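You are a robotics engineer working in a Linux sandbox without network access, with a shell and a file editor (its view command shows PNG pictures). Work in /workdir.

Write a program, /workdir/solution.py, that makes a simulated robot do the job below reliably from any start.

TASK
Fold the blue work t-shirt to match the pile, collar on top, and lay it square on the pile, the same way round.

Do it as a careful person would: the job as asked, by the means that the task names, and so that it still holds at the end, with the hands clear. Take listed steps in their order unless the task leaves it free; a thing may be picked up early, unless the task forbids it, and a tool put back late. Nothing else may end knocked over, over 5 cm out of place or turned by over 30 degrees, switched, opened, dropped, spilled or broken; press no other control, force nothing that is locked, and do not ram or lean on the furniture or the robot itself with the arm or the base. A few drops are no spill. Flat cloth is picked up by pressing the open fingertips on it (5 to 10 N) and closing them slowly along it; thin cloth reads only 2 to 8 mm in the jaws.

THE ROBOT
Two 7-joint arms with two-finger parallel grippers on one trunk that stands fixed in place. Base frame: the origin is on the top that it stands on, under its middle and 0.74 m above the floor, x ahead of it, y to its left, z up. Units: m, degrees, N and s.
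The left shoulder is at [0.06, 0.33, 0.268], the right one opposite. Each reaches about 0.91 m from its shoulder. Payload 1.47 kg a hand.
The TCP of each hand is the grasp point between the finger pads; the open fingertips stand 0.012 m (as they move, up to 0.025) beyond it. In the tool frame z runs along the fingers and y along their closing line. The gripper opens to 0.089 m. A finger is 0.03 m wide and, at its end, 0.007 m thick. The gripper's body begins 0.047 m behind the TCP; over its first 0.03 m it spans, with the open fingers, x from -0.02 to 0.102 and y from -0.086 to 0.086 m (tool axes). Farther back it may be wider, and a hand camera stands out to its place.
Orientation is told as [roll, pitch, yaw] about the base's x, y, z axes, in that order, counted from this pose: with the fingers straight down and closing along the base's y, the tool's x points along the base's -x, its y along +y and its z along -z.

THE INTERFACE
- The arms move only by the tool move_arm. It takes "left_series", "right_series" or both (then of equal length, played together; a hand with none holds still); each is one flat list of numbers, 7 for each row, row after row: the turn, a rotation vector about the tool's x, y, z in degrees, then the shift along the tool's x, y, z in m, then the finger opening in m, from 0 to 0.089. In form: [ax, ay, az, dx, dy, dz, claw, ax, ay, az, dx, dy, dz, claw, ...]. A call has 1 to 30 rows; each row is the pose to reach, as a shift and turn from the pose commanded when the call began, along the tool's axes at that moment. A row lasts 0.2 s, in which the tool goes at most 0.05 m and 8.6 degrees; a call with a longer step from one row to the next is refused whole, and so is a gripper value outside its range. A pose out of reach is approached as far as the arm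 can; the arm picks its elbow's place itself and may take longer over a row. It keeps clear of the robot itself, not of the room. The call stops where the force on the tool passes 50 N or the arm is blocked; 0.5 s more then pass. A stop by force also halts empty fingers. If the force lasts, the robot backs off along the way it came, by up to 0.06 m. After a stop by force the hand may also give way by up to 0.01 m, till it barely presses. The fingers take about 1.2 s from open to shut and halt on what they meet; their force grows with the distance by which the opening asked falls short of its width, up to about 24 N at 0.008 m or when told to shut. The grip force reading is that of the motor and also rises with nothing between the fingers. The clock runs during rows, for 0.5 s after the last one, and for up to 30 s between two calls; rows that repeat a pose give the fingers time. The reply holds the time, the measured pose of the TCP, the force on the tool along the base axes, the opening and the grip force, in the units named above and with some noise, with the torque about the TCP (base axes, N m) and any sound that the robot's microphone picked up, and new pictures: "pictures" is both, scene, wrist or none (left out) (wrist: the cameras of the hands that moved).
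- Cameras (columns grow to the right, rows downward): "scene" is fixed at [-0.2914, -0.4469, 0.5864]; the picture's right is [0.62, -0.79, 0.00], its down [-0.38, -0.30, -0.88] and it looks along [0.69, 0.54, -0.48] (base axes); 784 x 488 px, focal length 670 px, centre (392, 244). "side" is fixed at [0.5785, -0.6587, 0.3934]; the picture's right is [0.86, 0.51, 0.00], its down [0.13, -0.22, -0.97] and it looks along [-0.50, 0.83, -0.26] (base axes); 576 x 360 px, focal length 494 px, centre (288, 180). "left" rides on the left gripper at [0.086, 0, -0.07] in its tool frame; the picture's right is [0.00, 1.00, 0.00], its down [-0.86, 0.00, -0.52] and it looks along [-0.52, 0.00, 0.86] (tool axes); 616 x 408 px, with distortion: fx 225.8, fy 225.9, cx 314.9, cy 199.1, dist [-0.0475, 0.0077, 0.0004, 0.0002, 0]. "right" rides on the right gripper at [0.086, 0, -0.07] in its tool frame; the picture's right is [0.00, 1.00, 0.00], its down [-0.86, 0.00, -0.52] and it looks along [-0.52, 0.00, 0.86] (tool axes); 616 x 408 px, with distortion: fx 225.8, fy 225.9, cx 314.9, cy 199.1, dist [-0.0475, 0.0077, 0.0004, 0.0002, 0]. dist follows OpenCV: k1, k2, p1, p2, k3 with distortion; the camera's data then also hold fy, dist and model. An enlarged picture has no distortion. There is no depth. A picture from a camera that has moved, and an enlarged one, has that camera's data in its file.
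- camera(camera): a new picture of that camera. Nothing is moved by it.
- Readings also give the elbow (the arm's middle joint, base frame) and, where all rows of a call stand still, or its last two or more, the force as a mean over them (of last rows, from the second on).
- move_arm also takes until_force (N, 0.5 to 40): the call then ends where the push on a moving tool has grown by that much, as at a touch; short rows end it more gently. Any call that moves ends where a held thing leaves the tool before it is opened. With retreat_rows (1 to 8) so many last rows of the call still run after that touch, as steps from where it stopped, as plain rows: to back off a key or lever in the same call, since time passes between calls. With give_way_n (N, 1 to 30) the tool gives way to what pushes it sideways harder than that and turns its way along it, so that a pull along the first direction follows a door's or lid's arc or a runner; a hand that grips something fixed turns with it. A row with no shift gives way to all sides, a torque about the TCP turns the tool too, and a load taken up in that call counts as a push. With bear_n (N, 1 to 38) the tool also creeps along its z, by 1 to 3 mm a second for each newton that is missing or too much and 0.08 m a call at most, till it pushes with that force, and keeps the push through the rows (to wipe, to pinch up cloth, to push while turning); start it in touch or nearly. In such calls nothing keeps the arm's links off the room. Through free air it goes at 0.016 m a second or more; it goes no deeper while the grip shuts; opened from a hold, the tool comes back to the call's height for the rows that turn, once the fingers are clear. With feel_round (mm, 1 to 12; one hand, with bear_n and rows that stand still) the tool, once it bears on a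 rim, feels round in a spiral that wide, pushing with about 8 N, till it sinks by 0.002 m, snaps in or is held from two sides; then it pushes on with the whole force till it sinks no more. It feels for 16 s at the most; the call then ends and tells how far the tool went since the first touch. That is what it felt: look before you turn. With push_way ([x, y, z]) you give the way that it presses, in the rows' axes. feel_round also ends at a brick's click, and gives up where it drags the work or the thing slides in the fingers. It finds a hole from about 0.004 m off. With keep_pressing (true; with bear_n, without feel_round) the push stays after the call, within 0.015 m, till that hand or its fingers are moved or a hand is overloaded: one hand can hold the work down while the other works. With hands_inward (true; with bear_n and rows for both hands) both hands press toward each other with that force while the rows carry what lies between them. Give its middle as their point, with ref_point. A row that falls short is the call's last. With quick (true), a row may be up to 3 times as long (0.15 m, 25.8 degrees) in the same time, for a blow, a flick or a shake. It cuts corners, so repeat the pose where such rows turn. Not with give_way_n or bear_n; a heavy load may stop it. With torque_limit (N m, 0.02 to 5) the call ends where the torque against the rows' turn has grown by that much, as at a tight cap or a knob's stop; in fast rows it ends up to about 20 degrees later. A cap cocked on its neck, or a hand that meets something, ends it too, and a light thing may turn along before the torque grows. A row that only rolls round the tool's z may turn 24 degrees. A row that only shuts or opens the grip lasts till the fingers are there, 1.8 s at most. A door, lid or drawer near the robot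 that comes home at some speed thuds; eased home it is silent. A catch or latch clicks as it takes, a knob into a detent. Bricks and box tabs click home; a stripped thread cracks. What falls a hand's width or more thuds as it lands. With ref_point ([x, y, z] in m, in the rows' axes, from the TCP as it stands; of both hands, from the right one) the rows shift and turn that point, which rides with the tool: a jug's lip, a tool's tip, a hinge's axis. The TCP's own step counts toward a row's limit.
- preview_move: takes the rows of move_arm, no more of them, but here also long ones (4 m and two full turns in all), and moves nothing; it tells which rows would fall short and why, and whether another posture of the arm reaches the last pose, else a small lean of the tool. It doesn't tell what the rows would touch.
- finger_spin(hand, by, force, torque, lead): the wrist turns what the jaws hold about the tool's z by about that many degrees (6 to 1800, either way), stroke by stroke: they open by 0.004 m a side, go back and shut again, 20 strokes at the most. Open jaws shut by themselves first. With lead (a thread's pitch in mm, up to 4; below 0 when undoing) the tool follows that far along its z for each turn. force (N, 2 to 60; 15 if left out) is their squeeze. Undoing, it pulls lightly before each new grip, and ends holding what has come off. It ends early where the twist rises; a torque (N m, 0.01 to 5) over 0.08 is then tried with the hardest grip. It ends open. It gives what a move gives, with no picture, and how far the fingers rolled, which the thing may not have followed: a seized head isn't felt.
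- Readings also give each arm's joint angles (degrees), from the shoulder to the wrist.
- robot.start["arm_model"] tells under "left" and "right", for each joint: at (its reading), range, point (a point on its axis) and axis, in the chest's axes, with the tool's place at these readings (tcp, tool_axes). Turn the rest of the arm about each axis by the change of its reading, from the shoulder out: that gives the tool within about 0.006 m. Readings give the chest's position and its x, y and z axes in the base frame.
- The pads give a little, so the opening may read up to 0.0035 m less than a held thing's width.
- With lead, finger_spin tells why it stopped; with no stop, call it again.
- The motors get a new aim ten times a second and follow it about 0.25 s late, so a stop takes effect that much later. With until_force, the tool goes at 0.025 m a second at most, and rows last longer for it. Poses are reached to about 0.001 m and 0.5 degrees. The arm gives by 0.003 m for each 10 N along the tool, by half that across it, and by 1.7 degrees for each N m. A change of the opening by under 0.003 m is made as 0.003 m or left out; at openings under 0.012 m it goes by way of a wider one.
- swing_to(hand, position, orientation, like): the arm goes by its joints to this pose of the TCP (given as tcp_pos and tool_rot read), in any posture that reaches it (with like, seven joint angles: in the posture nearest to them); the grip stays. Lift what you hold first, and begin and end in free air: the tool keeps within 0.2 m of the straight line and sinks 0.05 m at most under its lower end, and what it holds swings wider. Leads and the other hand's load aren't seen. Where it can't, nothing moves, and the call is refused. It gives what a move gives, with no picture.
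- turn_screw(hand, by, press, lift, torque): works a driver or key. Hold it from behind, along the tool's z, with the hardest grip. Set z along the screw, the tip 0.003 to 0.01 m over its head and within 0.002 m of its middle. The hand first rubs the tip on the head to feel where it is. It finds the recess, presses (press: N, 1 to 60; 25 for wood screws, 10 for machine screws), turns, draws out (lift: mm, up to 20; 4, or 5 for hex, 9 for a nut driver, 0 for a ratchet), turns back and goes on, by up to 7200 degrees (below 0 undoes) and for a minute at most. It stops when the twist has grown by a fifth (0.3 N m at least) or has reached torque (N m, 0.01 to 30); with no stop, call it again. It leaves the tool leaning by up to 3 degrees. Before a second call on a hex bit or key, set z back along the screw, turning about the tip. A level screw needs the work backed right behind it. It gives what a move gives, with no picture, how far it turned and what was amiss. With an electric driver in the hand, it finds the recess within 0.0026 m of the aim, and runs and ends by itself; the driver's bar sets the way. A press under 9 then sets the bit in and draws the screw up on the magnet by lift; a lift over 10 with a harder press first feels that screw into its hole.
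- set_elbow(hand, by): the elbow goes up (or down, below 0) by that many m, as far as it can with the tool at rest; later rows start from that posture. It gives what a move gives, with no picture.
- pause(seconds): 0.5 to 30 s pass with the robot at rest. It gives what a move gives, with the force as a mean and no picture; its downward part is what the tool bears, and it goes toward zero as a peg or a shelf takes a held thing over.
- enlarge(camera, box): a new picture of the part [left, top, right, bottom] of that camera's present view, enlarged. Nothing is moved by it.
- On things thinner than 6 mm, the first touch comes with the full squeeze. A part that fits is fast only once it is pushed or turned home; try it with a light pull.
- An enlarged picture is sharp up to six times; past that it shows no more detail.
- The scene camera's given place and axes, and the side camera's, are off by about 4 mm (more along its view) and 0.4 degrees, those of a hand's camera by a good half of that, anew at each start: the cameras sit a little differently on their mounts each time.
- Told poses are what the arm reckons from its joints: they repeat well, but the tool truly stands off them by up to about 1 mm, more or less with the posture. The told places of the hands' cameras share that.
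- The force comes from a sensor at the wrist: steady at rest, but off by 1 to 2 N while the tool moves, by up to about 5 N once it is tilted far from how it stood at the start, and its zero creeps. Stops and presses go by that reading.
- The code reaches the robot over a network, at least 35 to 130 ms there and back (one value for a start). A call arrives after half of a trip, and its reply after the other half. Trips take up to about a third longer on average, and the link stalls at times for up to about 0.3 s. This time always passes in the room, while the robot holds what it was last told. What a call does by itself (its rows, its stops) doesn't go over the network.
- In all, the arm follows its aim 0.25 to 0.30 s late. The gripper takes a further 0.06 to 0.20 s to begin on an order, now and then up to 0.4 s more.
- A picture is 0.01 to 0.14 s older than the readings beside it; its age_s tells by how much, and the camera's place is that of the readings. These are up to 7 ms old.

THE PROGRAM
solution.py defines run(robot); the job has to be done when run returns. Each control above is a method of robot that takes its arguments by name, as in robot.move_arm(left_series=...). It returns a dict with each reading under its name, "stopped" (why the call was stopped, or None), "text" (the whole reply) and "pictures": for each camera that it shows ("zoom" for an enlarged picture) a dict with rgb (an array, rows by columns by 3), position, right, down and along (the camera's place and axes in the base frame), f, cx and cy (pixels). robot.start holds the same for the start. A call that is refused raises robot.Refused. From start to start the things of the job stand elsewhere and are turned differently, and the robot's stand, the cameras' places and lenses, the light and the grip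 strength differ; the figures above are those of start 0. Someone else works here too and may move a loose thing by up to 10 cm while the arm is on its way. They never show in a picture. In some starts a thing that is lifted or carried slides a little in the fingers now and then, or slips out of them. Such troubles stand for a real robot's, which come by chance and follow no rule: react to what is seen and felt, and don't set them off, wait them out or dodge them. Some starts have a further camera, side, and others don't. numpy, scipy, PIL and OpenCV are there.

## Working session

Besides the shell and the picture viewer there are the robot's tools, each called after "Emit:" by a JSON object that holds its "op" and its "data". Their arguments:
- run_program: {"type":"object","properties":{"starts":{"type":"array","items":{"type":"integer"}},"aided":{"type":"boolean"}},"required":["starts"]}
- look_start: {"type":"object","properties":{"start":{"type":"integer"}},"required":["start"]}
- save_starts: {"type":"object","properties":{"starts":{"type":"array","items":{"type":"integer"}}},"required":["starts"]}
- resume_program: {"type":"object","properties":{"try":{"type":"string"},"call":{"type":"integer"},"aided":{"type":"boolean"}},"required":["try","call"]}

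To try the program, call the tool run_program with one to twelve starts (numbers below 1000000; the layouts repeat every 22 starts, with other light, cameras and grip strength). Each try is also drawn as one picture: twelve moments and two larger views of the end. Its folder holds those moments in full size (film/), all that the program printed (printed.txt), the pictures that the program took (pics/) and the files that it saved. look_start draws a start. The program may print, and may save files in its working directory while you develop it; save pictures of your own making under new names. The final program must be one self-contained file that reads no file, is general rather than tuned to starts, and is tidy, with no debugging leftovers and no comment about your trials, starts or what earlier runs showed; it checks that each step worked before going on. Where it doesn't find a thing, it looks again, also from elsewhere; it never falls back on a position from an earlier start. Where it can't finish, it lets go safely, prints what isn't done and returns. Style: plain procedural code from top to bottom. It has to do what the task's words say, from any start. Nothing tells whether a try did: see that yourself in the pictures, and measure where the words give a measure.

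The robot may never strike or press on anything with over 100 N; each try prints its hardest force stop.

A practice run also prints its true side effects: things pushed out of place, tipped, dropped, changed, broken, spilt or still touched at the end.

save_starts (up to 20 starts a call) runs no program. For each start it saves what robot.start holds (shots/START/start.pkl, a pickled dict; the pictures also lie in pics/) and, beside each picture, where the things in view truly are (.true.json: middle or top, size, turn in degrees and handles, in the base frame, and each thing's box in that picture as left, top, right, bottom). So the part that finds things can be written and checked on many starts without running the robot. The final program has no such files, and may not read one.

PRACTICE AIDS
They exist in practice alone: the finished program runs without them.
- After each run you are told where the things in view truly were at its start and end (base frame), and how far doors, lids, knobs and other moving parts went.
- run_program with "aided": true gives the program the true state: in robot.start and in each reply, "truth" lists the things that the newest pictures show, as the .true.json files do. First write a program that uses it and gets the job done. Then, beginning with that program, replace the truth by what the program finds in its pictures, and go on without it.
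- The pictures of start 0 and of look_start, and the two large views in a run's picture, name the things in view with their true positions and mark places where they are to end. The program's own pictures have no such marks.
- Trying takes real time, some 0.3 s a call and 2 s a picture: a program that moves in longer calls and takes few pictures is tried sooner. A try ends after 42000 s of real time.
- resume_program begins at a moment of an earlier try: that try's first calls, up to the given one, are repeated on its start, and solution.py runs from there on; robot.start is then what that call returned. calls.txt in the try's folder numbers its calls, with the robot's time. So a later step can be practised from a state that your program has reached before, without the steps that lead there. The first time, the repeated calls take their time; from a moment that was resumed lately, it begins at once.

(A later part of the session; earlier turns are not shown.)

```bash
cd /workdir && cat src/d_see.py src/e_route.py
```

```text
# ---------------------------------------------------------------- seeing

# The shirts are bluer than the first of these tints, the table is less blue than the second.
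BLUE, WOOD = 0.15, -0.07


def seen_at(picture, values, places, height):
    """Values over a hand's picture, read at places of that height; NaN out of view and behind the open jaws."""
    rays = np.concatenate([places, np.full(places.shape[:-1] + (1,), height)], -1) - picture["position"]
    depth = np.maximum(rays @ picture["along"], 1e-3)
    x, y = np.clip(rays @ picture["right"] / depth, -2.5, 2.5), np.clip(rays @ picture["down"] / depth, -1.5, 1.5)
    hidden = (y > 0.74) | ((y > 0.16) & (np.abs(x) > 0.3) & (np.abs(x) < 0.55 + 1.4 * y))
    k1, k2, p1, p2, k3 = picture.get("dist", [0] * 5)
    square = x * x + y * y
    scale = 1 + square * (k1 + square * (k2 + square * k3))
    column = picture["cx"] + picture["f"] * (x * scale + 2 * p1 * x * y + p2 * (square + 2 * x * x))
    row = picture["cy"] + picture.get("fy", picture["f"]) * (y * scale + p1 * (square + 2 * y * y) + 2 * p2 * x * y)
    read = ndimage.map_coordinates(values, [row - 0.5, column - 0.5], order=1, cval=np.nan)
    return np.where(hidden, np.nan, read)


def blueness(picture, places, height):
    red, _, blue = np.moveaxis(picture["rgb"].astype(float), 2, 0)
    return seen_at(picture, (blue - red) / (blue + red + 20), places, height)


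def blend(pictures, layers, places):
    """One map from a map per picture, each counting most straight under its camera; zero where none sees."""
    weights = np.array([np.isfinite(layer) / (0.05 + ((places - picture["position"][:2]) ** 2).sum(-1)) ** 3
                        for picture, layer in zip(pictures, layers)])
    return (weights * np.nan_to_num(layers)).sum(0) / np.maximum(weights.sum(0), 1e-9)


def blue_map(pictures, places, height):
    return blend(pictures, [blueness(picture, places, height) for picture in pictures], places)


def depth_in(area):
    """How far each cell lies inside an area; below zero outside it."""
    return (ndimage.distance_transform_edt(area) - ndimage.distance_transform_edt(~area)) * CELL


def best_rectangle(scores, size):
    """The frame of the rectangle of that size that gathers the most of a map over the grid, and its mean."""
    def best_at(angle):
        frame = np.array([0.3, 0.0, angle])
        cells = np.float32((from_frame(frame, patch) - GRID[0, 0]) / CELL)
        means = cv2.blur(cv2.remap(smooth, cells[..., 1], cells[..., 0], cv2.INTER_LINEAR), window,
                         borderType=cv2.BORDER_CONSTANT)
        return means.max(), *from_frame(frame, patch[means >= means.max() - 1e-4].mean(0)), angle

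    step = 0.005
    smooth = cv2.GaussianBlur(np.float32(scores), (0, 0), 1.5)
    patch = np.stack(np.meshgrid(*[np.arange(-1.1, 1.1, step)] * 2, indexing="ij"), -1)
    window = tuple(int(side / step) // 2 * 2 + 1 for side in size[::-1])
    rough = max(best_at(angle) for angle in range(0, 180, 2))[3]
    mean, *frame = max(best_at(angle) for angle in rough + np.arange(-2, 2.1, 0.5))
    return np.array(frame), mean


def find_table(pictures):
    """The table is the rectangle across whose edges the warm colour of the wood falls off most."""
    slopes = []
    for picture in pictures:
        tint = blueness(picture, GRID, 0.0)
        slope = np.gradient(ndimage.gaussian_filter(np.where(tint > BLUE, np.nan, tint), 2), CELL)
        slopes.append(slope / np.hypot(np.hypot(*slope), 3.0))
    outflow = sum(np.gradient(blend(pictures, [slope[axis] for slope in slopes], GRID), CELL, axis=axis)
                  for axis in (0, 1))
    frame, mean = best_rectangle(outflow, TABLE)
    return frame, mean * TABLE.prod() / (2 * TABLE.sum())


def find_space(pictures):
    """How far each cell lies inside the space for the arms: the table, the robot's place and where grainy floor shows."""
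    table = outside(KNOWN["table"], TABLE, GRID)
    clear = table < 0.02
    for picture in pictures:
        light = np.log(picture["rgb"].sum(-1) + 30.0)
        grain = ndimage.median_filter(np.abs(ndimage.gaussian_laplace(light, 1.2))[::2, ::2], 7)
        grain = seen_at(picture, cv2.resize(grain, light.shape[::-1]), GRID, 0.0)
        clear |= grain > 1.25 * np.nanmedian(grain[table < 0])
    clear = ndimage.gaussian_filter(clear * 1.0, 0.015 / CELL) > 0.5
    own = np.all(np.abs(GRID) < (0.22, 0.48), -1)
    free = (table < 0) | own | (depth_in(clear) > 0.075)
    return ndimage.gaussian_filter(depth_in(free), 3)


def find_pile(pictures):
    """The pile is the blue rectangle; its frame points to the collar, away from the lettering."""
    tint = blue_map(pictures, GRID, PILE_HEIGHT - 0.01)
    frame, filled = best_rectangle(ndimage.binary_fill_holes(tint > BLUE), FOLDED)
    inner = outside(frame, FOLDED, GRID) < -0.045
    printed = inner & (tint < 0.7 * np.median(tint[inner]))
    if printed.sum() < 50:
        return frame, 0.0
    if to_frame(frame, GRID[printed])[:, 0].mean() > 0:
        frame[2] = wrapped(frame[2] + 180)
    return frame, filled


def find_shirt(pictures, height):
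    """The cells that the shirt covers: the largest blue patch on the table beside the pile, if there is one."""
    tint = blue_map(pictures, GRID, height)
    tint[(outside(KNOWN["table"], TABLE, GRID) > 0.04) | (outside(KNOWN["pile"], FOLDED, GRID) < 0.025)] = 0
    patches, count = ndimage.label(ndimage.binary_opening(tint > BLUE, iterations=2))
    areas = np.bincount(patches.ravel())[1:] * CELL ** 2
    if not count or areas.max() < 0.02:
        return None
    return ndimage.binary_fill_holes(patches == 1 + areas.argmax())


def farthest(cloth, angle):
    """The point of the shirt that lies farthest toward a bearing."""
    points = GRID[cloth]
    reach = points @ heading(angle)
    return points[reach > reach.max() - CELL].mean(0)


def far_ends(cloth, bearings):
    """Places just inside the two ends of the shirt, along that one of some bearings in which it is longest."""
    points = GRID[cloth]
    angle = max(bearings, key=lambda angle: np.ptp(points @ heading(angle)))
    ends = [farthest(cloth, angle), farthest(cloth, angle + 180)]
    return np.array([points[np.linalg.norm(points - end, axis=1) < 0.048].mean(0) for end in ends])


def hem_corners(cloth, angle):
    """The corners of a hem that lies toward a bearing: the one to the left of that way, then the other."""
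    return np.array([farthest(cloth, angle + 32), farthest(cloth, angle - 32)])


def find_neck(cloth, angle):
    """The frame between the tips of a collar that lies toward a bearing, and how far the outline there is off its shape."""
    shape = mirrored([(-0.017, 0.02), (-0.011, 0.05), (-0.001, 0.074), (-0.013, 0.095), (-0.023, 0.12), (-0.036, 0.15)])
    middle = GRID[cloth].mean(0)
    tries = np.mgrid[-0.04:0.02:0.002, -0.1:0.1:0.002, -24:25:2].reshape(3, -1).T
    tries[:, 0] += (farthest(cloth, angle) - middle) @ heading(angle)
    frames = np.c_[from_frame((*middle, angle), tries), angle + tries[:, 2]]
    misfits = np.abs(looked_up(depth_in(cloth), from_frame(frames[:, None], shape))).mean(1)
    return frames[misfits.argmin()], misfits.min()


def edge_along(cloth, start, angle):
    """Where the shirt ends, going from a place on it toward a bearing."""
    ray = start + np.arange(0, 0.5, 0.001)[:, None] * heading(angle)
    return ray[np.argmax(looked_up(cloth * 1.0, ray) < 0.5)]


def find_print(pictures, area, height):
    """The frame of the chest print within an area: the middle of its lettering, pointing to the yellow emblem."""
    tint = blue_map(pictures, GRID[area], height)
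    places, pale = GRID[area][tint < 0.72 * np.median(tint)], tint[tint < 0.72 * np.median(tint)]
    if len(places) < 200 or pale.min() > -0.05:
        return None
    emblem = np.median(places[pale < pale.min() / 2], 0)
    letters = places[np.linalg.norm(places - emblem, axis=1) > 0.045]
    counts = [(np.sum(np.abs((letters - emblem) @ heading(angle) + 0.058) < 0.014), angle) for angle in range(360)]
    letters = letters[np.abs((letters - emblem) @ heading(max(counts)[1]) + 0.058) < 0.02]
    if len(letters) < 100:
        return None
    across = np.linalg.svd(letters - letters.mean(0), full_matrices=False)[2][1]
    frame = np.array([*letters.mean(0), bearing(across * np.sign(across @ (emblem - letters.mean(0))))])
    frame[:2] = from_frame(frame, (0, np.percentile(to_frame(frame, letters)[:, 1], [2, 98]).mean()))
    return frame


# ---------------------------------------------------------------- routes for two hands with the shirt

HOVER = 0.13

# The side folds run this far from the shirt's middle. The strip is narrower than the pile, as it spreads on the way there.
FOLD_ASIDE = 0.125
# A side fold is held this far from the shoulder's edge and from the hem, with about this span between the hands.
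SHOULDER_INSET, HEM_INSET, SPAN = 0.024, 0.055, 0.57
# The hand that is near the pile and the other hold the strip this far from its middle. Held wider, its sides swing out.
PIN_NEAR, PIN_FAR = 0.05, 0.06


def free_room(places, overhang):
    """How far places lie from the pile, the robot's feet and a line that far beyond the table's edges."""
    room = np.minimum(overhang - outside(KNOWN["table"], TABLE, places), outside(KNOWN["pile"], FOLDED - 0.03, places) - 0.01)
    for x, y, _, radius in STAND_BALLS[STAND_BALLS[:, 2] < 0.15]:
        room = np.minimum(room, np.linalg.norm(places - (x, y), axis=-1) - radius + 0.01)
    return room


def places_for(outline, stations, ahead, count, overhang=0.0):
    """Good frames, pointing roughly to the bearing ahead, for laying cloth down; each with a cost.

    The outline of the cloth is given for the frame's left half, the stations of the hands as pairs.
    """
    spots, step, half = GRID[::3, ::3], 3 * CELL, 80
    room = np.float32(free_room(spots, overhang))
    inside = room > 0
    found = []
    for off in range(-60, 61, 5):
        corners = np.int32(np.round(from_frame((0, 0, ahead + off), mirrored(outline)) / step + half))
        shape = cv2.fillConvexPoly(np.zeros((2 * half + 1,) * 2, np.uint8), cv2.convexHull(corners), 1).T
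        gaps = cv2.erode(room, shape)[inside]
        frames = np.c_[spots[inside], np.full(len(gaps), ahead + off)]
        hands = left_first(from_frame(frames[:, None, None], np.reshape(stations, (-1, 2, 2))))
        reach, to_other = (np.linalg.norm(hands - KNOWN["shoulders"][::order], axis=-1) for order in (1, -1))
        strain = ((0.21 / np.minimum(reach, to_other)) ** 4 + (reach / 0.62) ** 8
                  + (np.maximum(0.05 - outside(KNOWN["pile"], FOLDED, hands), 0) / 0.02) ** 2
                  + (np.maximum(0.09 - looked_up(KNOWN["space"], hands), 0) / 0.03) ** 2)
        costs = (np.maximum(0.04 - gaps, 0) / 0.017) ** 3 + strain.sum((1, 2)) + (off / 35) ** 2
        found.append((costs.min(), off, frames[costs.argmin()]))
    chosen = []
    for cost, _, frame in sorted(found):
        if all(abs(frame[2] - other[2]) >= 20 and cost < least + 8 for least, other in chosen):
            chosen.append((cost, frame))
    return chosen[:count]


def hands_at(frame, ahead, spread):
    """Places for the two hands, side by side across a frame."""
    return left_first(from_frame(frame, mirrored([(ahead, spread / 2)])))


def left_first(points):
    return np.take_along_axis(points, np.argsort(-points[..., 1:], -2), -2)


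def stop(points, height, grips, firmness):
    """Aims for both hands. A grip is a facing, counted from the line from the right hand to the left, and a lean."""
    line = bearing(points[0] - points[1])
    return np.array([aim((*point, height + 0.017 * np.sin(np.radians(abs(lean)))), line + turn, firmness, lean)
                     for point, (turn, lean) in zip(points, grips)])


def upright_grips(*facings):
    return itertools.product([(facing, 0) for facing in facings], repeat=2)


def part_way(first, last, share):
    """Two hands' places on the way between two pairs of places; they turn so that the arms don't cross."""
    lines = np.array([first[0] - first[1], last[0] - last[1]])
    shares = np.array([1 - share, share])
    line = heading(90 + shares @ wrapped(bearing(lines) - 90)) * (shares @ np.linalg.norm(lines, axis=1))
    return shares @ [first.mean(0), last.mean(0)] + np.outer([0.5, -0.5], line)


def route(price, points, grips, pinching, lift, frame, slack, lay, hem, berths=(0.22, 0.22)):
    """The aims for the legs of one handling: down to two points, up through (share of the way, height)
    to a slack spread, apart, along a frame through (ahead, height, widest spread), and away.

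    The hem then lies toward the given bearing. On the way up each shoulder is given a berth by its
    own hand and by the other.
    """
    laid = [(hands_at(frame, ahead, spread), height) for ahead, height, spread in [(*lay[0][:2], slack), *lay]]
    lifted = [(part_way(points, laid[0][0], share), height) for share, height in lift]
    for (pair, height), side in itertools.product(lifted, (0, 1)):
        ways = np.linspace(pair[side], pair[1 - side], 9) - KNOWN["shoulders"][side]
        lacks = np.linspace(*berths, 9) / np.linalg.norm(ways, axis=1) - 1
        pair += ways[lacks.argmax()] * max(lacks.max(), 0) * min(height / 0.3, 1)
    legs = {"hover": [stop(points, HOVER, grips, LEAVING)],
            "down": [stop(points, height, grips, pinching) for height in (0.06, 0.008)],
            "lift": [stop(*each, grips, CARRYING) for each in lifted] + [stop(*laid[0], grips, LAYING)],
            "apart": [stop(*laid[1], grips, LAYING)],
            "lay": [stop(*each, grips, LAYING) for each in laid[2:]],
            "away": [stop(laid[-1][0], laid[-1][1] + 0.1, grips, LEAVING)]}
    return {"price": price, "hem": wrapped(hem), "aims": legs}


def solved(route, guess, rounds):
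    """A route made into a plan, with a cost and with postures for each leg, improved from a guess at them."""
    cost, run = solve(np.concatenate(list(route["aims"].values())), guess, rounds)
    legs = np.split(run, np.cumsum([len(aims) for aims in route["aims"].values()]))
    taken = as_followed(run)
    clash, drift = crowding(taken, 0), np.abs(taken[::4] - run).max()
    cost += route["price"] + crowding(taken, 1) / 3 + 5 * clash + max(drift - 5, 0) / 2
    return dict(route, **dict(zip(route["aims"], legs)), run=run, cost=cost, clash=clash)


def ranked(routes, tries, keep=4):
    """The best plans for some routes, each of which has a price; the best first.

    Each further try takes the best plan for one of the better routes and begins it with one arm held differently.
    While the best plan is poor, up to four times as many tries are made.
    """
    def distinct(plans):
        kept = []
        for plan in sorted(plans, key=lambda plan: plan["cost"]):
            if all(np.abs(plan["run"] - other["run"]).max() > 30 for other in kept):
                kept.append(plan)
        return kept

    plans = distinct(solved(each, first_guess(np.concatenate(list(each["aims"].values()))), 8) for each in routes)
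    for number in range(1, 4 * tries + 1):
        leaders = [plan for rank, plan in enumerate(plans) if all(plan["aims"] is not other["aims"] for other in plans[:rank])]
        plan = leaders[(RANDOM.geometric(0.3) - 1) % len(leaders)]
        aims, side = np.concatenate(list(plan["aims"].values())), RANDOM.integers(2)
        posture = plan["run"][0].copy()
        posture[side] = first_guess(aims[:1])[0, side] + RANDOM.normal(0, [25, 10, 40, 5, 30, 15, 30])
        plans = distinct(plans + [solved(plan, tracked(aims, posture), 8)])
        if number % tries == 0:
            plans = distinct(plans + [solved(plan, plan["run"], 40) for plan in plans[:keep]])
            if plans[0]["cost"] < plans[0]["price"] + 50:
                break
    return plans[:keep]


def sleeve_routes(ends, ahead):
    """Routes for laying the hem open, with the collar roughly toward the bearing ahead."""
    lift = [(0.12, 0.13), (0.35, 0.27), (0.6, 0.40), (0.85, 0.50)]
    lay = [(-0.035, 0.56, 0.65), (0.09, 0.43, 0.63), (0.195, 0.32, 0.61), (0.225, 0.21, 0.56), (0.23, 0.08, 0.48)]
    outline = [(-0.055, 0.24), (0.18, 0.29), (0.24, 0.25), (0.32, 0.1)]
    stations = mirrored([(-0.04, 0.3), (0, 0.215), (0.18, 0.3), (0.23, 0.25)])
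    slack = min(np.linalg.norm(ends[0] - ends[1]), 0.55)
    return [route(price, ends, grips, PLUCKING, lift, frame, slack, lay, frame[2] + 180)
            for price, frame in places_for(outline, stations, ahead, 2)
            for grips in upright_grips(0, -90, 180)]


def hem_routes(corners, ahead):
    """Routes for laying the shirt flat, with a pleat to shorten it and the hem roughly toward the bearing ahead."""
    lift = [(0.05, 0.14), (0.2, 0.30), (0.45, 0.46), (0.72, 0.61)]
    lay = [(-0.01, 0.695, 0.44)] + [(ahead, height, 0.423) for ahead, height in [
        (0.1, 0.555), (0.21, 0.42), (0.265, 0.365), (0.125, 0.22), (0.245, 0.125), (0.325, 0.048), (0.348, 0.014)]]
    outline = [(-0.01, 0.07), (0.075, 0.2), (0.14, 0.27), (0.23, 0.29), (0.4, 0.24)]
    stations = mirrored([(0.02, 0.215), (0.13, 0.215), (0.35, 0.215)])
    slack = min(np.linalg.norm(corners[0] - corners[1]), 0.39)
    return [route(price, left_first(corners), grips, PLUCKING, lift, frame, slack, lay, frame[2])
            for price, frame in places_for(outline, stations, ahead, 3, 0.01)
            for grips in upright_grips(ahead + 135, ahead + 45)]


def strip_routes(fold_lines, shoulders):
    """Routes for the side folds from the ends (shoulder, hem) of the left and the right fold line.

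    A shoulder that is not as wide as it should be may have its sleeve on it, and is better not pinched.
    """
    lift = [(0.05, 0.13), (0.25, 0.27), (0.5, 0.38), (0.75, 0.46)]
    lay = [(ahead, height, SPAN + 0.02) for ahead, height in [(0.095, 0.5), (-0.028, 0.364), (-0.114, 0.304), (-0.135, 0.245),
                                                              (-0.012, 0.137), (0.044, 0.076), (0.102, 0.018)]]
    outline = [(-SPAN / 2 - 0.035, 0.13), (SPAN / 2 + 0.015, 0.13), (SPAN / 2 + 0.045, 0.07)]
    stations = [((SPAN / 2, aside), (-SPAN / 2, aside)) for aside in (-FOLD_ASIDE, 0, FOLD_ASIDE)] + [mirrored([(-0.03, 0.13)])]
    strips = sorted((price + onward_cost(moved(strip, (-0.04, 0))), tuple(strip))
                    for collar in (90, -90) for price, strip in places_for(outline, stations, collar, 3, 0.03))
    return [dict(route(price + 2000 * max(0.25 - width, 0), line if strip[2] > 0 else line[::-1], grips, PINCHING, lift,
                       moved(strip, (0, 0), turn), SPAN - 0.04, lay, strip[2] + 180), shoulder=width)
            for price, strip in strips[:3] for turn, line, width in zip((90, -90), fold_lines, shoulders)
            for grips in upright_grips(0, 180)]


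def pile_routes(crease):
    """Routes onto the pile from the frame in the middle of the strip's crease.

    The hand that comes from afar pinches with the lean that it needs over the pile, so that it
    does not twist the cloth. Where it needs none, both hands may lean a little to make room for each other.
    """
    pile, far = KNOWN["pile"], 1 - pile_side()
    shoulder = to_frame(pile, KNOWN["shoulders"][far])
    beyond = abs(shoulder[1]) - np.sqrt(max(0.89 ** 2 - (abs(shoulder[0]) + 0.16) ** 2, 0))
    asides = np.sign(shoulder[1]) * np.where(np.arange(2) == far, np.clip(beyond, PIN_FAR, 0.1), -PIN_NEAR)
    shift = np.sign(shoulder[1]) * np.clip(beyond - 0.1, 0, 0.006)
    frame, spread = moved(pile, (0, asides.mean() + shift), 180), np.ptp(asides)
    touch = -np.clip(shoulder[0] + np.sqrt(max(0.9 ** 2 - (shoulder[1] - asides[far] - shift) ** 2, 0)), 0.15, 0.168)
    lift = [(0, 0.2), (0.08, 0.37), (0.28, 0.425), (0.48, 0.425), (0.67, 0.425), (0.84, 0.425)]
    lay = [(ahead, PILE_HEIGHT + height, spread + 0.01) for ahead, height in
           [(touch + 0.006, 0.355), (touch, 0.33), (touch + 0.058, 0.27), (-0.03, 0.21), (0.04, 0.15),
            (0.08, 0.1), (0.11, 0.06), (0.133, 0.04), (0.152, 0.025)]]
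    lean = np.interp(beyond, (-0.1, 0.03), (25, 45))
    choices = list(itertools.product(*[[(180 * (1 - far), lean)] if side == far else [(0, 0), (180, 0)] for side in (0, 1)]))
    if beyond < -0.1:
        choices.append([(0, -13), (180, -13)])
    points = from_frame(crease, np.c_[[0, 0], asides])
    return [route(0, points, grips, PINCHING, lift, frame, spread - 0.01, lay, pile[2] + 180, (0.26, 0.16))
            for grips in choices]


def pile_side():
    """The arm that stands nearer to the pile."""
    return np.linalg.norm(KNOWN["shoulders"] - KNOWN["pile"][:2], axis=1).argmin()


def onward_cost(crease):
    """How hard it would be to bring a strip with that crease over the pile."""
    routes = [dict(each, aims={leg: each["aims"][leg] for leg in ("hover", "down", "lift")}) for each in pile_routes(crease)]
    return ranked(routes, 8, 2)[0]["cost"]
```

```bash
cd /workdir && cat src/f_steps.py; cat dev/log.py; cat tools/build.sh; ls tools; ls runs | tail -50
```

```text
# ---------------------------------------------------------------- looking round

# The lean and the outward turn of the resting hands for one look after another.
LOOKS = ((5, 0), (30, 0), (20, 45))


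def overview(look):
    withdraw()
    swing(posture_for(rest_aims(*look)))
    return hand_pictures()


def look_for_shirt(height):
    """Pictures from above the table and the cells that the shirt covers."""
    pictures = []
    for look in LOOKS:
        pictures += overview(look)
        cloth = find_shirt(pictures, height)
        if cloth is not None:
            return pictures, cloth
    raise Setback("the shirt is not to be seen on the table", survey)


def view_of_pile():
    """A picture from straight above the pile."""
    side, aims = pile_side(), rest_aims()
    way = KNOWN["pile"][:2] - KNOWN["shoulders"][side]
    reach = max(np.linalg.norm(way) - 0.06, 0.315)
    aims[side] = aim((*KNOWN["shoulders"][side] + reach * heading(bearing(way)), 0.49), bearing(way), EXACT, min(90 * reach - 22, 18))
    set_out(posture_for(aims))
    return hand_pictures([side])


def measure_pile():
    """Take the pile's place and turn anew, from the print on its top shirt."""
    pictures = view_of_pile()
    KNOWN["space"] = np.maximum(KNOWN["space"], find_space(pictures))
    top = ndimage.binary_fill_holes(blue_map(pictures, GRID, PILE_HEIGHT) > BLUE)
    lettering = find_print(pictures, (depth_in(top) > 0.03) & (outside(KNOWN["pile"], FOLDED, GRID) < 0.04), PILE_HEIGHT)
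    if lettering is None:
        raise Setback("the pile is not where it was", survey)
    KNOWN["pile"] = moved(lettering, (LETTERING_BEHIND, 0))


# ---------------------------------------------------------------- the parts of a handling

def approach(plans, cloth):
    """Hover over the cloth for the best plan that the robot finds in reach; gives that plan."""
    for plan in plans:
        if plan["clash"] < 3:
            set_out(plan["run"][0])
            if shortfall(plan["run"][1:]) < 0.003:
                break
    else:
        raise Setback("the arms do not reach")
    for side, picture in enumerate(hand_pictures()):
        near = np.linalg.norm(GRID - plan["aims"]["down"][-1][side, :2], axis=-1) < 0.08
        tint = blueness(picture, GRID[near], 0.008)
        if np.where(cloth[near], tint < WOOD, tint > BLUE).sum() > 0.25 * np.isfinite(tint).sum():
            raise Setback("the shirt has been moved")
    return plan


def take(plan, opening, least):
    """Pinch the cloth and lift it; the jaws must read that width at least, which tells how many layers they have."""
    KNOWN.update(jaws=opening, plan=plan)
    follow(plan["down"], 0.02)
    pinch(opening)
    check_grip(least)
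    for postures in plan["lift"][:1], plan["lift"][1:]:
        follow(postures)
        check_grip(0.0015)


def draw_taut(plan):
    """Part the hands till the cloth pulls, and fit the rest of the plan to that spread."""
    slack, wide = (np.subtract(*plan["aims"][leg][-1][:, :3]) for leg in ("lift", "apart"))
    across, reserve = wide / np.linalg.norm(wide), np.linalg.norm(wide - slack)
    rows = np.zeros((2, 16, 7))
    for side, sign in enumerate((0.5, -0.5)):
        rows[side, :, 3:6] = np.linspace(0, sign * reserve * across @ pose_now(side)[1], 17)[1:]
    call("move_arm", left_series=rows[0].ravel().tolist(), right_series=rows[1].ravel().tolist(), until_force=3)
    check_grip(0.001)
    left, right = (held_point(place + FINGERTIP * axes[:, 2], axes) for place, axes in map(pose_now, (0, 1)))
    spread = (left - right) @ across - reserve / 7
    aims = np.concatenate([plan["aims"][leg] for leg in ("apart", "apart", "lay", "away")])
    excess = np.maximum((aims[:, 0, :3] - aims[:, 1, :3]) @ across - spread, 0)
    aims[:, :, :3] -= excess[:, None, None] * [across / 2, -across / 2]
    guess = np.concatenate([[readings("joint angles")] * 2, plan["lay"], plan["away"]])
    run = solve(aims, guess, 15, np.arange(len(aims))[:, None] > 0)[1]
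    plan.update(lay=run[2:-1], away=run[-1:])


def allow_for_roll(plan):
    """Fingers that point the way they go wind some cloth round their tips, so they must go less far."""
    aims, way = np.array(plan["aims"]["lay"]), heading(plan["hem"])
    for side in (0, 1):
        fingers = arm_chain(side, plan["lay"][:, side])[3][:, :2, 2]
        aims[:, side, :2] -= 0.03 * np.outer(np.maximum(fingers @ way, 0), way)
    plan["aims"]["lay"] = aims


def lay_down(plan, pace=0.04):
    follow(plan["lay"][:3], pace)
    follow(plan["lay"][3:], pace)
    check_grip(0.001)
    set_jaws([0.035])
    KNOWN.update(plan=None, hem=plan["hem"], sleeves=[plan["hem"] + 90])
    follow(plan["away"])


def stand_back():
    """Take the cloth back to where it was pinched and let go of it."""
    plan, KNOWN["plan"] = KNOWN["plan"], None
    if plan is None:
        return
    run = np.concatenate([plan["lift"], plan["lay"]])
    if tips_now()[:, 2].min() > 0.04:
        reached = np.linalg.norm(tips_of(run) - tips_now(), axis=-1).sum(1).argmin()
        for posture in *run[:reached][::-1], plan["down"].mean(0):
            follow(posture[None])
    set_jaws([0.035])
    follow(plan["hover"])


# ---------------------------------------------------------------- the steps

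def survey():
    """Find the table and the pile."""
    swing(posture_for(rest_aims()))
    pictures = hand_pictures()
    for look in LOOKS[1:]:
        pictures += overview(look)
        table, contrast = find_table(pictures)
        pile, filled = find_pile(pictures)
        if contrast > 0.1 and filled > 0.82:
            break
    else:
        raise Setback("the table or the pile is not to be seen")
    KNOWN.update(table=table, pile=pile, hem=0 if abs(pile[2]) > 90 else 180, sleeves=range(0, 180, 3), back_up=False)
    KNOWN["space"] = find_space(pictures)
    measure_pile()


def open_hem():
    """Hang the shirt from its sleeves and lay it down with its hem open."""
    _, cloth = look_for_shirt(0.012)
    ends = left_first(far_ends(cloth, KNOWN["sleeves"]))
    routes = sleeve_routes(ends, 180 if (abs(KNOWN["hem"]) < 90) != KNOWN["back_up"] else 0)
    plan = approach(ranked(routes, 30), cloth)
    take(plan, 0.045, 0.0015)
    draw_taut(plan)
    lay_down(plan)
    KNOWN["back_up"] = False


def lay_flat():
    """Hang the shirt from its hem and lay it down flat."""
    _, cloth = look_for_shirt(0.004)
    corners = hem_corners(cloth, KNOWN["hem"])
    if not 0.2 < np.linalg.norm(corners[0] - corners[1]) < SHIRT_WIDTH + 0.04:
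        raise Setback("the hem's corners are not to be seen", open_hem)
    hem = wrapped(bearing(corners[0] - corners[1]) - 90)
    points = corners - (0.04 + 0.006 * min(KNOWN["retries"], 2)) * heading(hem + np.array([45, -45]))
    plan = approach(ranked(hem_routes(points, 0 if abs(hem) < 90 else 180), 15), cloth)
    take(plan, 0.05, 0.0025)
    draw_taut(plan)
    lay_down(plan)


def fold_sides():
    """Fold both sides of the shirt under it."""
    _, cloth = look_for_shirt(0.004)
    corners = hem_corners(cloth, KNOWN["hem"])
    collar = bearing(corners[0] - corners[1]) + 90
    neck, misfit = find_neck(cloth, collar)
    sides = np.array([edge_along(cloth, corners.mean(0) + HEM_INSET * heading(collar), collar + turn) for turn in (90, -90)])
    if abs(np.linalg.norm(sides[0] - sides[1]) - SHIRT_WIDTH) > 0.06:
        raise Setback("the hem does not lie open", open_hem)
    if misfit > 0.012:
        raise Setback("the shoulders do not lie flat", lay_flat)
    waist = (*sides.mean(0), collar)
    lines = [np.array([edge_along(cloth, from_frame(neck, (-0.1, 0.94 * aside)), neck[2]) - SHOULDER_INSET * heading(neck[2]),
                       edge_along(cloth, from_frame(waist, (0, aside)), collar + 180) + HEM_INSET * heading(collar)])
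             for aside in (FOLD_ASIDE, -FOLD_ASIDE)]
    ahead, aside = to_frame(neck, GRID[cloth]).T
    shoulders = aside[ahead > -0.14].max(), -aside[ahead > -0.14].min()
    plans = ranked(strip_routes(lines, shoulders), 30)
    if plans[0]["shoulder"] < 0.235 and KNOWN["retries"] < 2:
        raise Setback("a sleeve lies on the shoulder", lay_flat)
    plan = approach(plans, cloth)
    take(plan, 0.06, 0.0025)
    draw_taut(plan)
    lay_down(plan)


def lay_on_pile():
    """Halve the shirt and lay it on the pile."""
    measure_pile()
    pictures, cloth = look_for_shirt(0.008)
    lettering = find_print(pictures, depth_in(cloth) > 0.02, 0.012)
    if lettering is None:
        KNOWN["back_up"] = np.ptp(GRID[cloth] @ heading(KNOWN["hem"])) > SHIRT_LENGTH - 0.08
        raise Setback("the print is not on top", lay_flat)
    sides = np.array([[edge_along(cloth, from_frame(lettering, (ahead, 0)), lettering[2] + turn) for turn in (90, -90)]
                      for ahead in np.linspace(-0.3, 0.14, 12)])
    if np.abs(np.linalg.norm(sides[:, 0] - sides[:, 1], axis=1) - 2 * FOLD_ASIDE).max() > 0.05:
        raise Setback("the sides are not folded evenly", lay_flat)
    slope, aside = np.polyfit(*to_frame(lettering, sides.mean(1)).T, 1)
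    crease = moved(moved(lettering, (0, aside), np.degrees(slope)), (-0.108, 0))
    plan = approach(ranked(pile_routes(crease), 60), cloth)
    take(plan, 0.07, 0.0025)
    allow_for_roll(plan)
    draw_taut(plan)
    lay_down(plan, 0.02)


def flaw_on_pile():
    """What is amiss with the shirt on the pile, if anything."""
    pile, pictures = KNOWN["pile"], view_of_pile()
    withdraw()
    lettering = find_print(pictures, outside(pile, FOLDED, GRID) < -0.02, PILE_HEIGHT + 0.03)
    if lettering is None:
        return "its print is not on top"
    patches = ndimage.label(ndimage.binary_opening(blue_map(pictures, GRID, PILE_HEIGHT + 0.01) > BLUE, iterations=2))[0]
    stack = GRID[patches == np.median(patches[outside(pile, FOLDED, GRID) < 0])]
    overhang = outside(pile, FOLDED + 0.01, stack).max()
    shift = np.abs(to_frame(pile, from_frame(lettering, (LETTERING_BEHIND, 0)))).max()
    turn = abs(wrapped(lettering[2] - pile[2]))
    if overhang > 0.025 or shift > 0.03 or turn > 10:
        return f"it hangs over by {overhang:.3f} m, and its print is {shift:.3f} m and {turn:.0f} degrees off"
    return None


def check_pile():
    """Check that the folded shirt lies square on the pile."""
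    flaw = flaw_on_pile()
    if flaw:
        print(f"Not done: the shirt does not lie square on the pile; {flaw}.")


def begin(robot):
    chest = np.array(robot.start["chest position"])
    arms = [{name: np.array(value, float) for name, value in robot.start["arm_model"][hand].items()} for hand in HANDS]
    KNOWN.update(robot=robot, reply=robot.start, chest=chest, arms=arms, jaws=WIDE_OPEN, plan=None,
                 shoulders=np.array([(chest + arm["point"][0])[:2] for arm in arms]),
                 space=np.ones(GRID.shape[:2]), pile=np.array([9.0, 9.0, 0.0]))
    for side, mirror in enumerate((1, -1)):
        upright = arm_chain(side, np.zeros((1, 7)))[1][0, RIDES_ON]
        arms[side]["balls"] = np.einsum("bji,bj->bi", upright, ARM_BALLS[:, 1:4] * [1, mirror, 1])


def run(robot):
    begin(robot)
    steps = [survey, open_hem, lay_flat, fold_sides, lay_on_pile, check_pile]
    done, setbacks = 0, []
    while done < len(steps) and len(setbacks) < 7:
        try:
            stand_back()
            KNOWN["retries"] = setbacks.count(done)
            steps[done]()
            done += 1
        except (Setback, robot.Refused) as setback:
            print(f"Setback in {steps[done].__name__}: {setback.args[0]}")
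            setbacks.append(done)
            done = min([done] + [steps.index(step) for step in setback.args[1:] if step in steps])
    if done < len(steps):
        stand_back()
        withdraw()
        print("Not done:", *[step.__doc__ for step in steps[done:]])


# ================= development wrapper
import builtins, pickle, time, traceback
DEV = {"n": 0, "calls": 0, "step": ""}
np.set_printoptions(linewidth=200, suppress=True, precision=3)

def log(*a):
    with open("log.txt", "a") as f:
        builtins.print("[%d %.0f]" % (DEV["calls"], KNOWN["reply"]["time"]), *a, file=f)

def keep(p, name, truth=None):
    DEV["n"] += 1
    q = dict(p); q["truth"] = truth; q["rgb"] = cv2.imencode(".png", p["rgb"])[1]
    q["known"] = {k: KNOWN.get(k) for k in ("table", "pile")}
    pickle.dump(q, open("s%03d_%s_%s.pkl" % (DEV["n"], DEV["step"], name), "wb"))

_call = call
def call(control, **a):
    try:
        r = _call(control, **a)
    except Exception as e:
        DEV["calls"] += 1
        log("REFUSED", control, a.get("hand"), np.round(a.get("like", 0)), str(e)[:300]); raise
    DEV["calls"] += 1
    if r.get("stopped"): log("  stop", r["stopped"][:60]) if "until_force" in a else log("STOPPED", control, r["stopped"], *readings("joint angles").round())
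    for k in r:
        if "reach" in k or "short" in k: log("  !!", control, k, str(r[k])[:400])
        if "sound" in k and r[k]: log("  sound", r[k])
    if control in ("camera", "enlarge"):
        for k, p in r["pictures"].items():
            keep(p, DEV.get("tag", "") + k + ("T" if p["position"][2] > 0.53 and k in HANDS and KNOWN["jaws"] > .08 else ""), r.get("truth"))
    return r

def snap(tag):
    DEV["tag"] = tag + "_"
    for c in DEV["cams"]: call("camera", camera=c)
    DEV["tag"] = ""

def wrap(name, before=None, after=None):
    f = globals()[name]
    def g(*a, **k):
        if before: before(*a, **k)
        t = time.process_time(); r = f(*a, **k); DEV["dt"] = time.process_time() - t
        if after: after(r, *a, **k)
        return r
    g.__name__ = name; g.__doc__ = f.__doc__
    globals()[name] = g

def _tips(): return np.array([p + FINGERTIP * R[:, 2] for p, R in map(pose_now, (0, 1))])

def _followed(r, postures, *a, **k):
    if not len(postures): return
    want = np.array([arm_chain(i, postures[-1:, i])[2][0] for i in (0, 1)])
    log(" at", *_tips(), "err", np.linalg.norm(_tips() - want, axis=1), "dq", np.abs(readings("joint angles") - postures[-1]).max(1).round(), "w", readings("gripper_width") * 1000, "F", np.linalg.norm(readings("ft_force"), axis=1).round())
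    if KNOWN["jaws"] < 0.01 and 0.21 < _tips()[0, 2] < 0.36: snap("z%02d" % (100 * _tips()[0, 2]))
wrap("follow", after=_followed)
wrap("pinch", after=lambda r, *a, **k: log(" pinched", *_tips(), readings("gripper_width") * 1000))
wrap("ranked", after=lambda r, routes, tries, keep=4: keep > 2 and log(" plans", len(routes), "%.1fs" % DEV["dt"], [round(p['cost']) for p in r], "price %.0f" % r[0]['price'], r[0]['hem'], r[0]['aims'].get('away',[np.zeros((2,3))])[0][:,:2].ravel()))
for _n in ("find_table", "find_pile", "find_print", "far_ends", "hem_corners", "find_neck", "shortfall"):
    wrap(_n, after=lambda r, *a, _n=_n, **k: log(" ", _n, str(r).replace("\n", "")))

def zoom(cam, centre, size, tag):
    p = _call("camera", camera=cam)["pictures"][cam]; DEV["calls"] += 1
    r = np.array(centre) - p["position"]; d = r @ p["along"]
    x, y = r @ p["right"] / d, r @ p["down"] / d; k = p.get("dist", [0, 0]); q = x * x + y * y; s = 1 + q * (k[0] + q * k[1])
    u, v, h = p["cx"] + p["f"] * x * s, p["cy"] + p["f"] * y * s, p["f"] * size / d; H, W = p["rgb"].shape[:2]
    box = [int(max(u - h, 0)), int(max(v - h, 0)), int(min(u + h, W)), int(min(v + h, H))]
    if d > 0 and box[2] - box[0] > 30 and box[3] - box[1] > 30:
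        DEV["tag"] = tag + cam + "_"; call("enlarge", camera=cam, box=box); DEV["tag"] = ""

def _packed(r, *a):
    if DEV["step"] == "check_pile":
        for cam in list(HANDS) + DEV["cams"]: zoom(cam, [*KNOWN["pile"][:2], .07], .27, "pack")
wrap("view_of_pile", after=_packed)
wrap("way_up", after=lambda r, *a, **k: crowding(as_followed(r), 0.4) > 0.3 and log("  way crowded", round(crowding(as_followed(r), 0.4), 1), round(crowding(as_followed(r), 0), 1)))
def _lean(): return np.array([np.degrees(np.arccos(-pose_now(i)[1][2, 2])) for i in (0, 1)]).round()
def _spread(): return np.linalg.norm(np.subtract(*[held_point(p + FINGERTIP * R[:, 2], R) for p, R in map(pose_now, (0, 1))]))
def _taut(r, plan):
    log(" taut %.3f -> %.3f" % (DEV["slack"], _spread()), "lean", _lean(), "w", readings("gripper_width") * 1000, "dF", np.linalg.norm(readings("ft_force") - DEV["F"], axis=1).round(1)); snap("z%02d" % (100 * _tips()[0, 2]))
wrap("draw_taut", lambda p: DEV.update(slack=_spread(), F=readings("ft_force")), _taut)

def _enter(n):
    def f(*a, **k):
        DEV["step"] = n
        log("==", n, a, "wall %d" % (time.time() - DEV["t0"]))
        pickle.dump(({k: v for k, v in KNOWN.items() if k not in ("robot", "reply", "space", "plan")}, np.float16(KNOWN["space"]), a), open("known_%d.pk" % DEV["calls"], "wb"))
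    return f
for _n in [n for n in ("survey", "open_hem", "lay_flat", "fold_sides", "lay_on_pile", "check_pile", "recover") if n in globals()]:
    wrap(_n, _enter(_n), lambda r, *a, _n=_n, **k: log("   ->", _n, r))

def print(*a): builtins.print(*a); log("PRINT", *a)
_run = run
def run(robot):
    DEV["t0"] = time.time()
    DEV["cams"] = [c for c in ("scene", "side") if c in robot.start["pictures"]] or ["scene"]
    KNOWN["reply"] = robot.start
    try:
        globals().get("experiment", _run)(robot)
    except Exception:
        log(traceback.format_exc())
    log("END wall %d" % (time.time() - DEV["t0"]))
cd /workdir; cat src/*.py > /tmp/main.py
if [ "$1" = final ]; then cp /tmp/main.py solution.py; else cat /tmp/main.py dev/log.py $@ > solution.py; fi
python3 -m pyflakes solution.py 2>/dev/null; python3 -c "import solution" && wc -l /tmp/main.py; rm -rf __pycache__
build.sh
cal.py
cal2.py
draw.py
fake.py
firsts.py
flare.py
flats.py
hangs.py
lands.py
last.sh
logs.sh
off.py
orth.py
ov.py
p2dir.py
p4.py
p4plan.py
packs.py
plantest.py
replan.py
resume.py
sheet.py
strips.py
sub.py
t1.py
t2.py
t3.py
t4.py
t5.py
tops.py
trace.py
viz.py
019_start60
020_start27
020_start45
020_start46
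020_start50
020_start52
020_start60
021_start22
021_start27
021_start29
021_start46
021_start50
021_start60
022_start22
022_start25
022_start27
022_start29
022_start50
022_start60
023_start23
023_start24
023_start30
023_start32
023_start37
023_start39
024_start23
024_start24
024_start25
024_start29
024_start32
024_start37
025_start33
025_start35
025_start38
025_start43
025_start44
025_start61
026_start33
027_start40
027_start47
027_start49
027_start54
027_start59
027_start68
028_start57
028_start66
028_start71
028_start81
028_start83
028_start90
```

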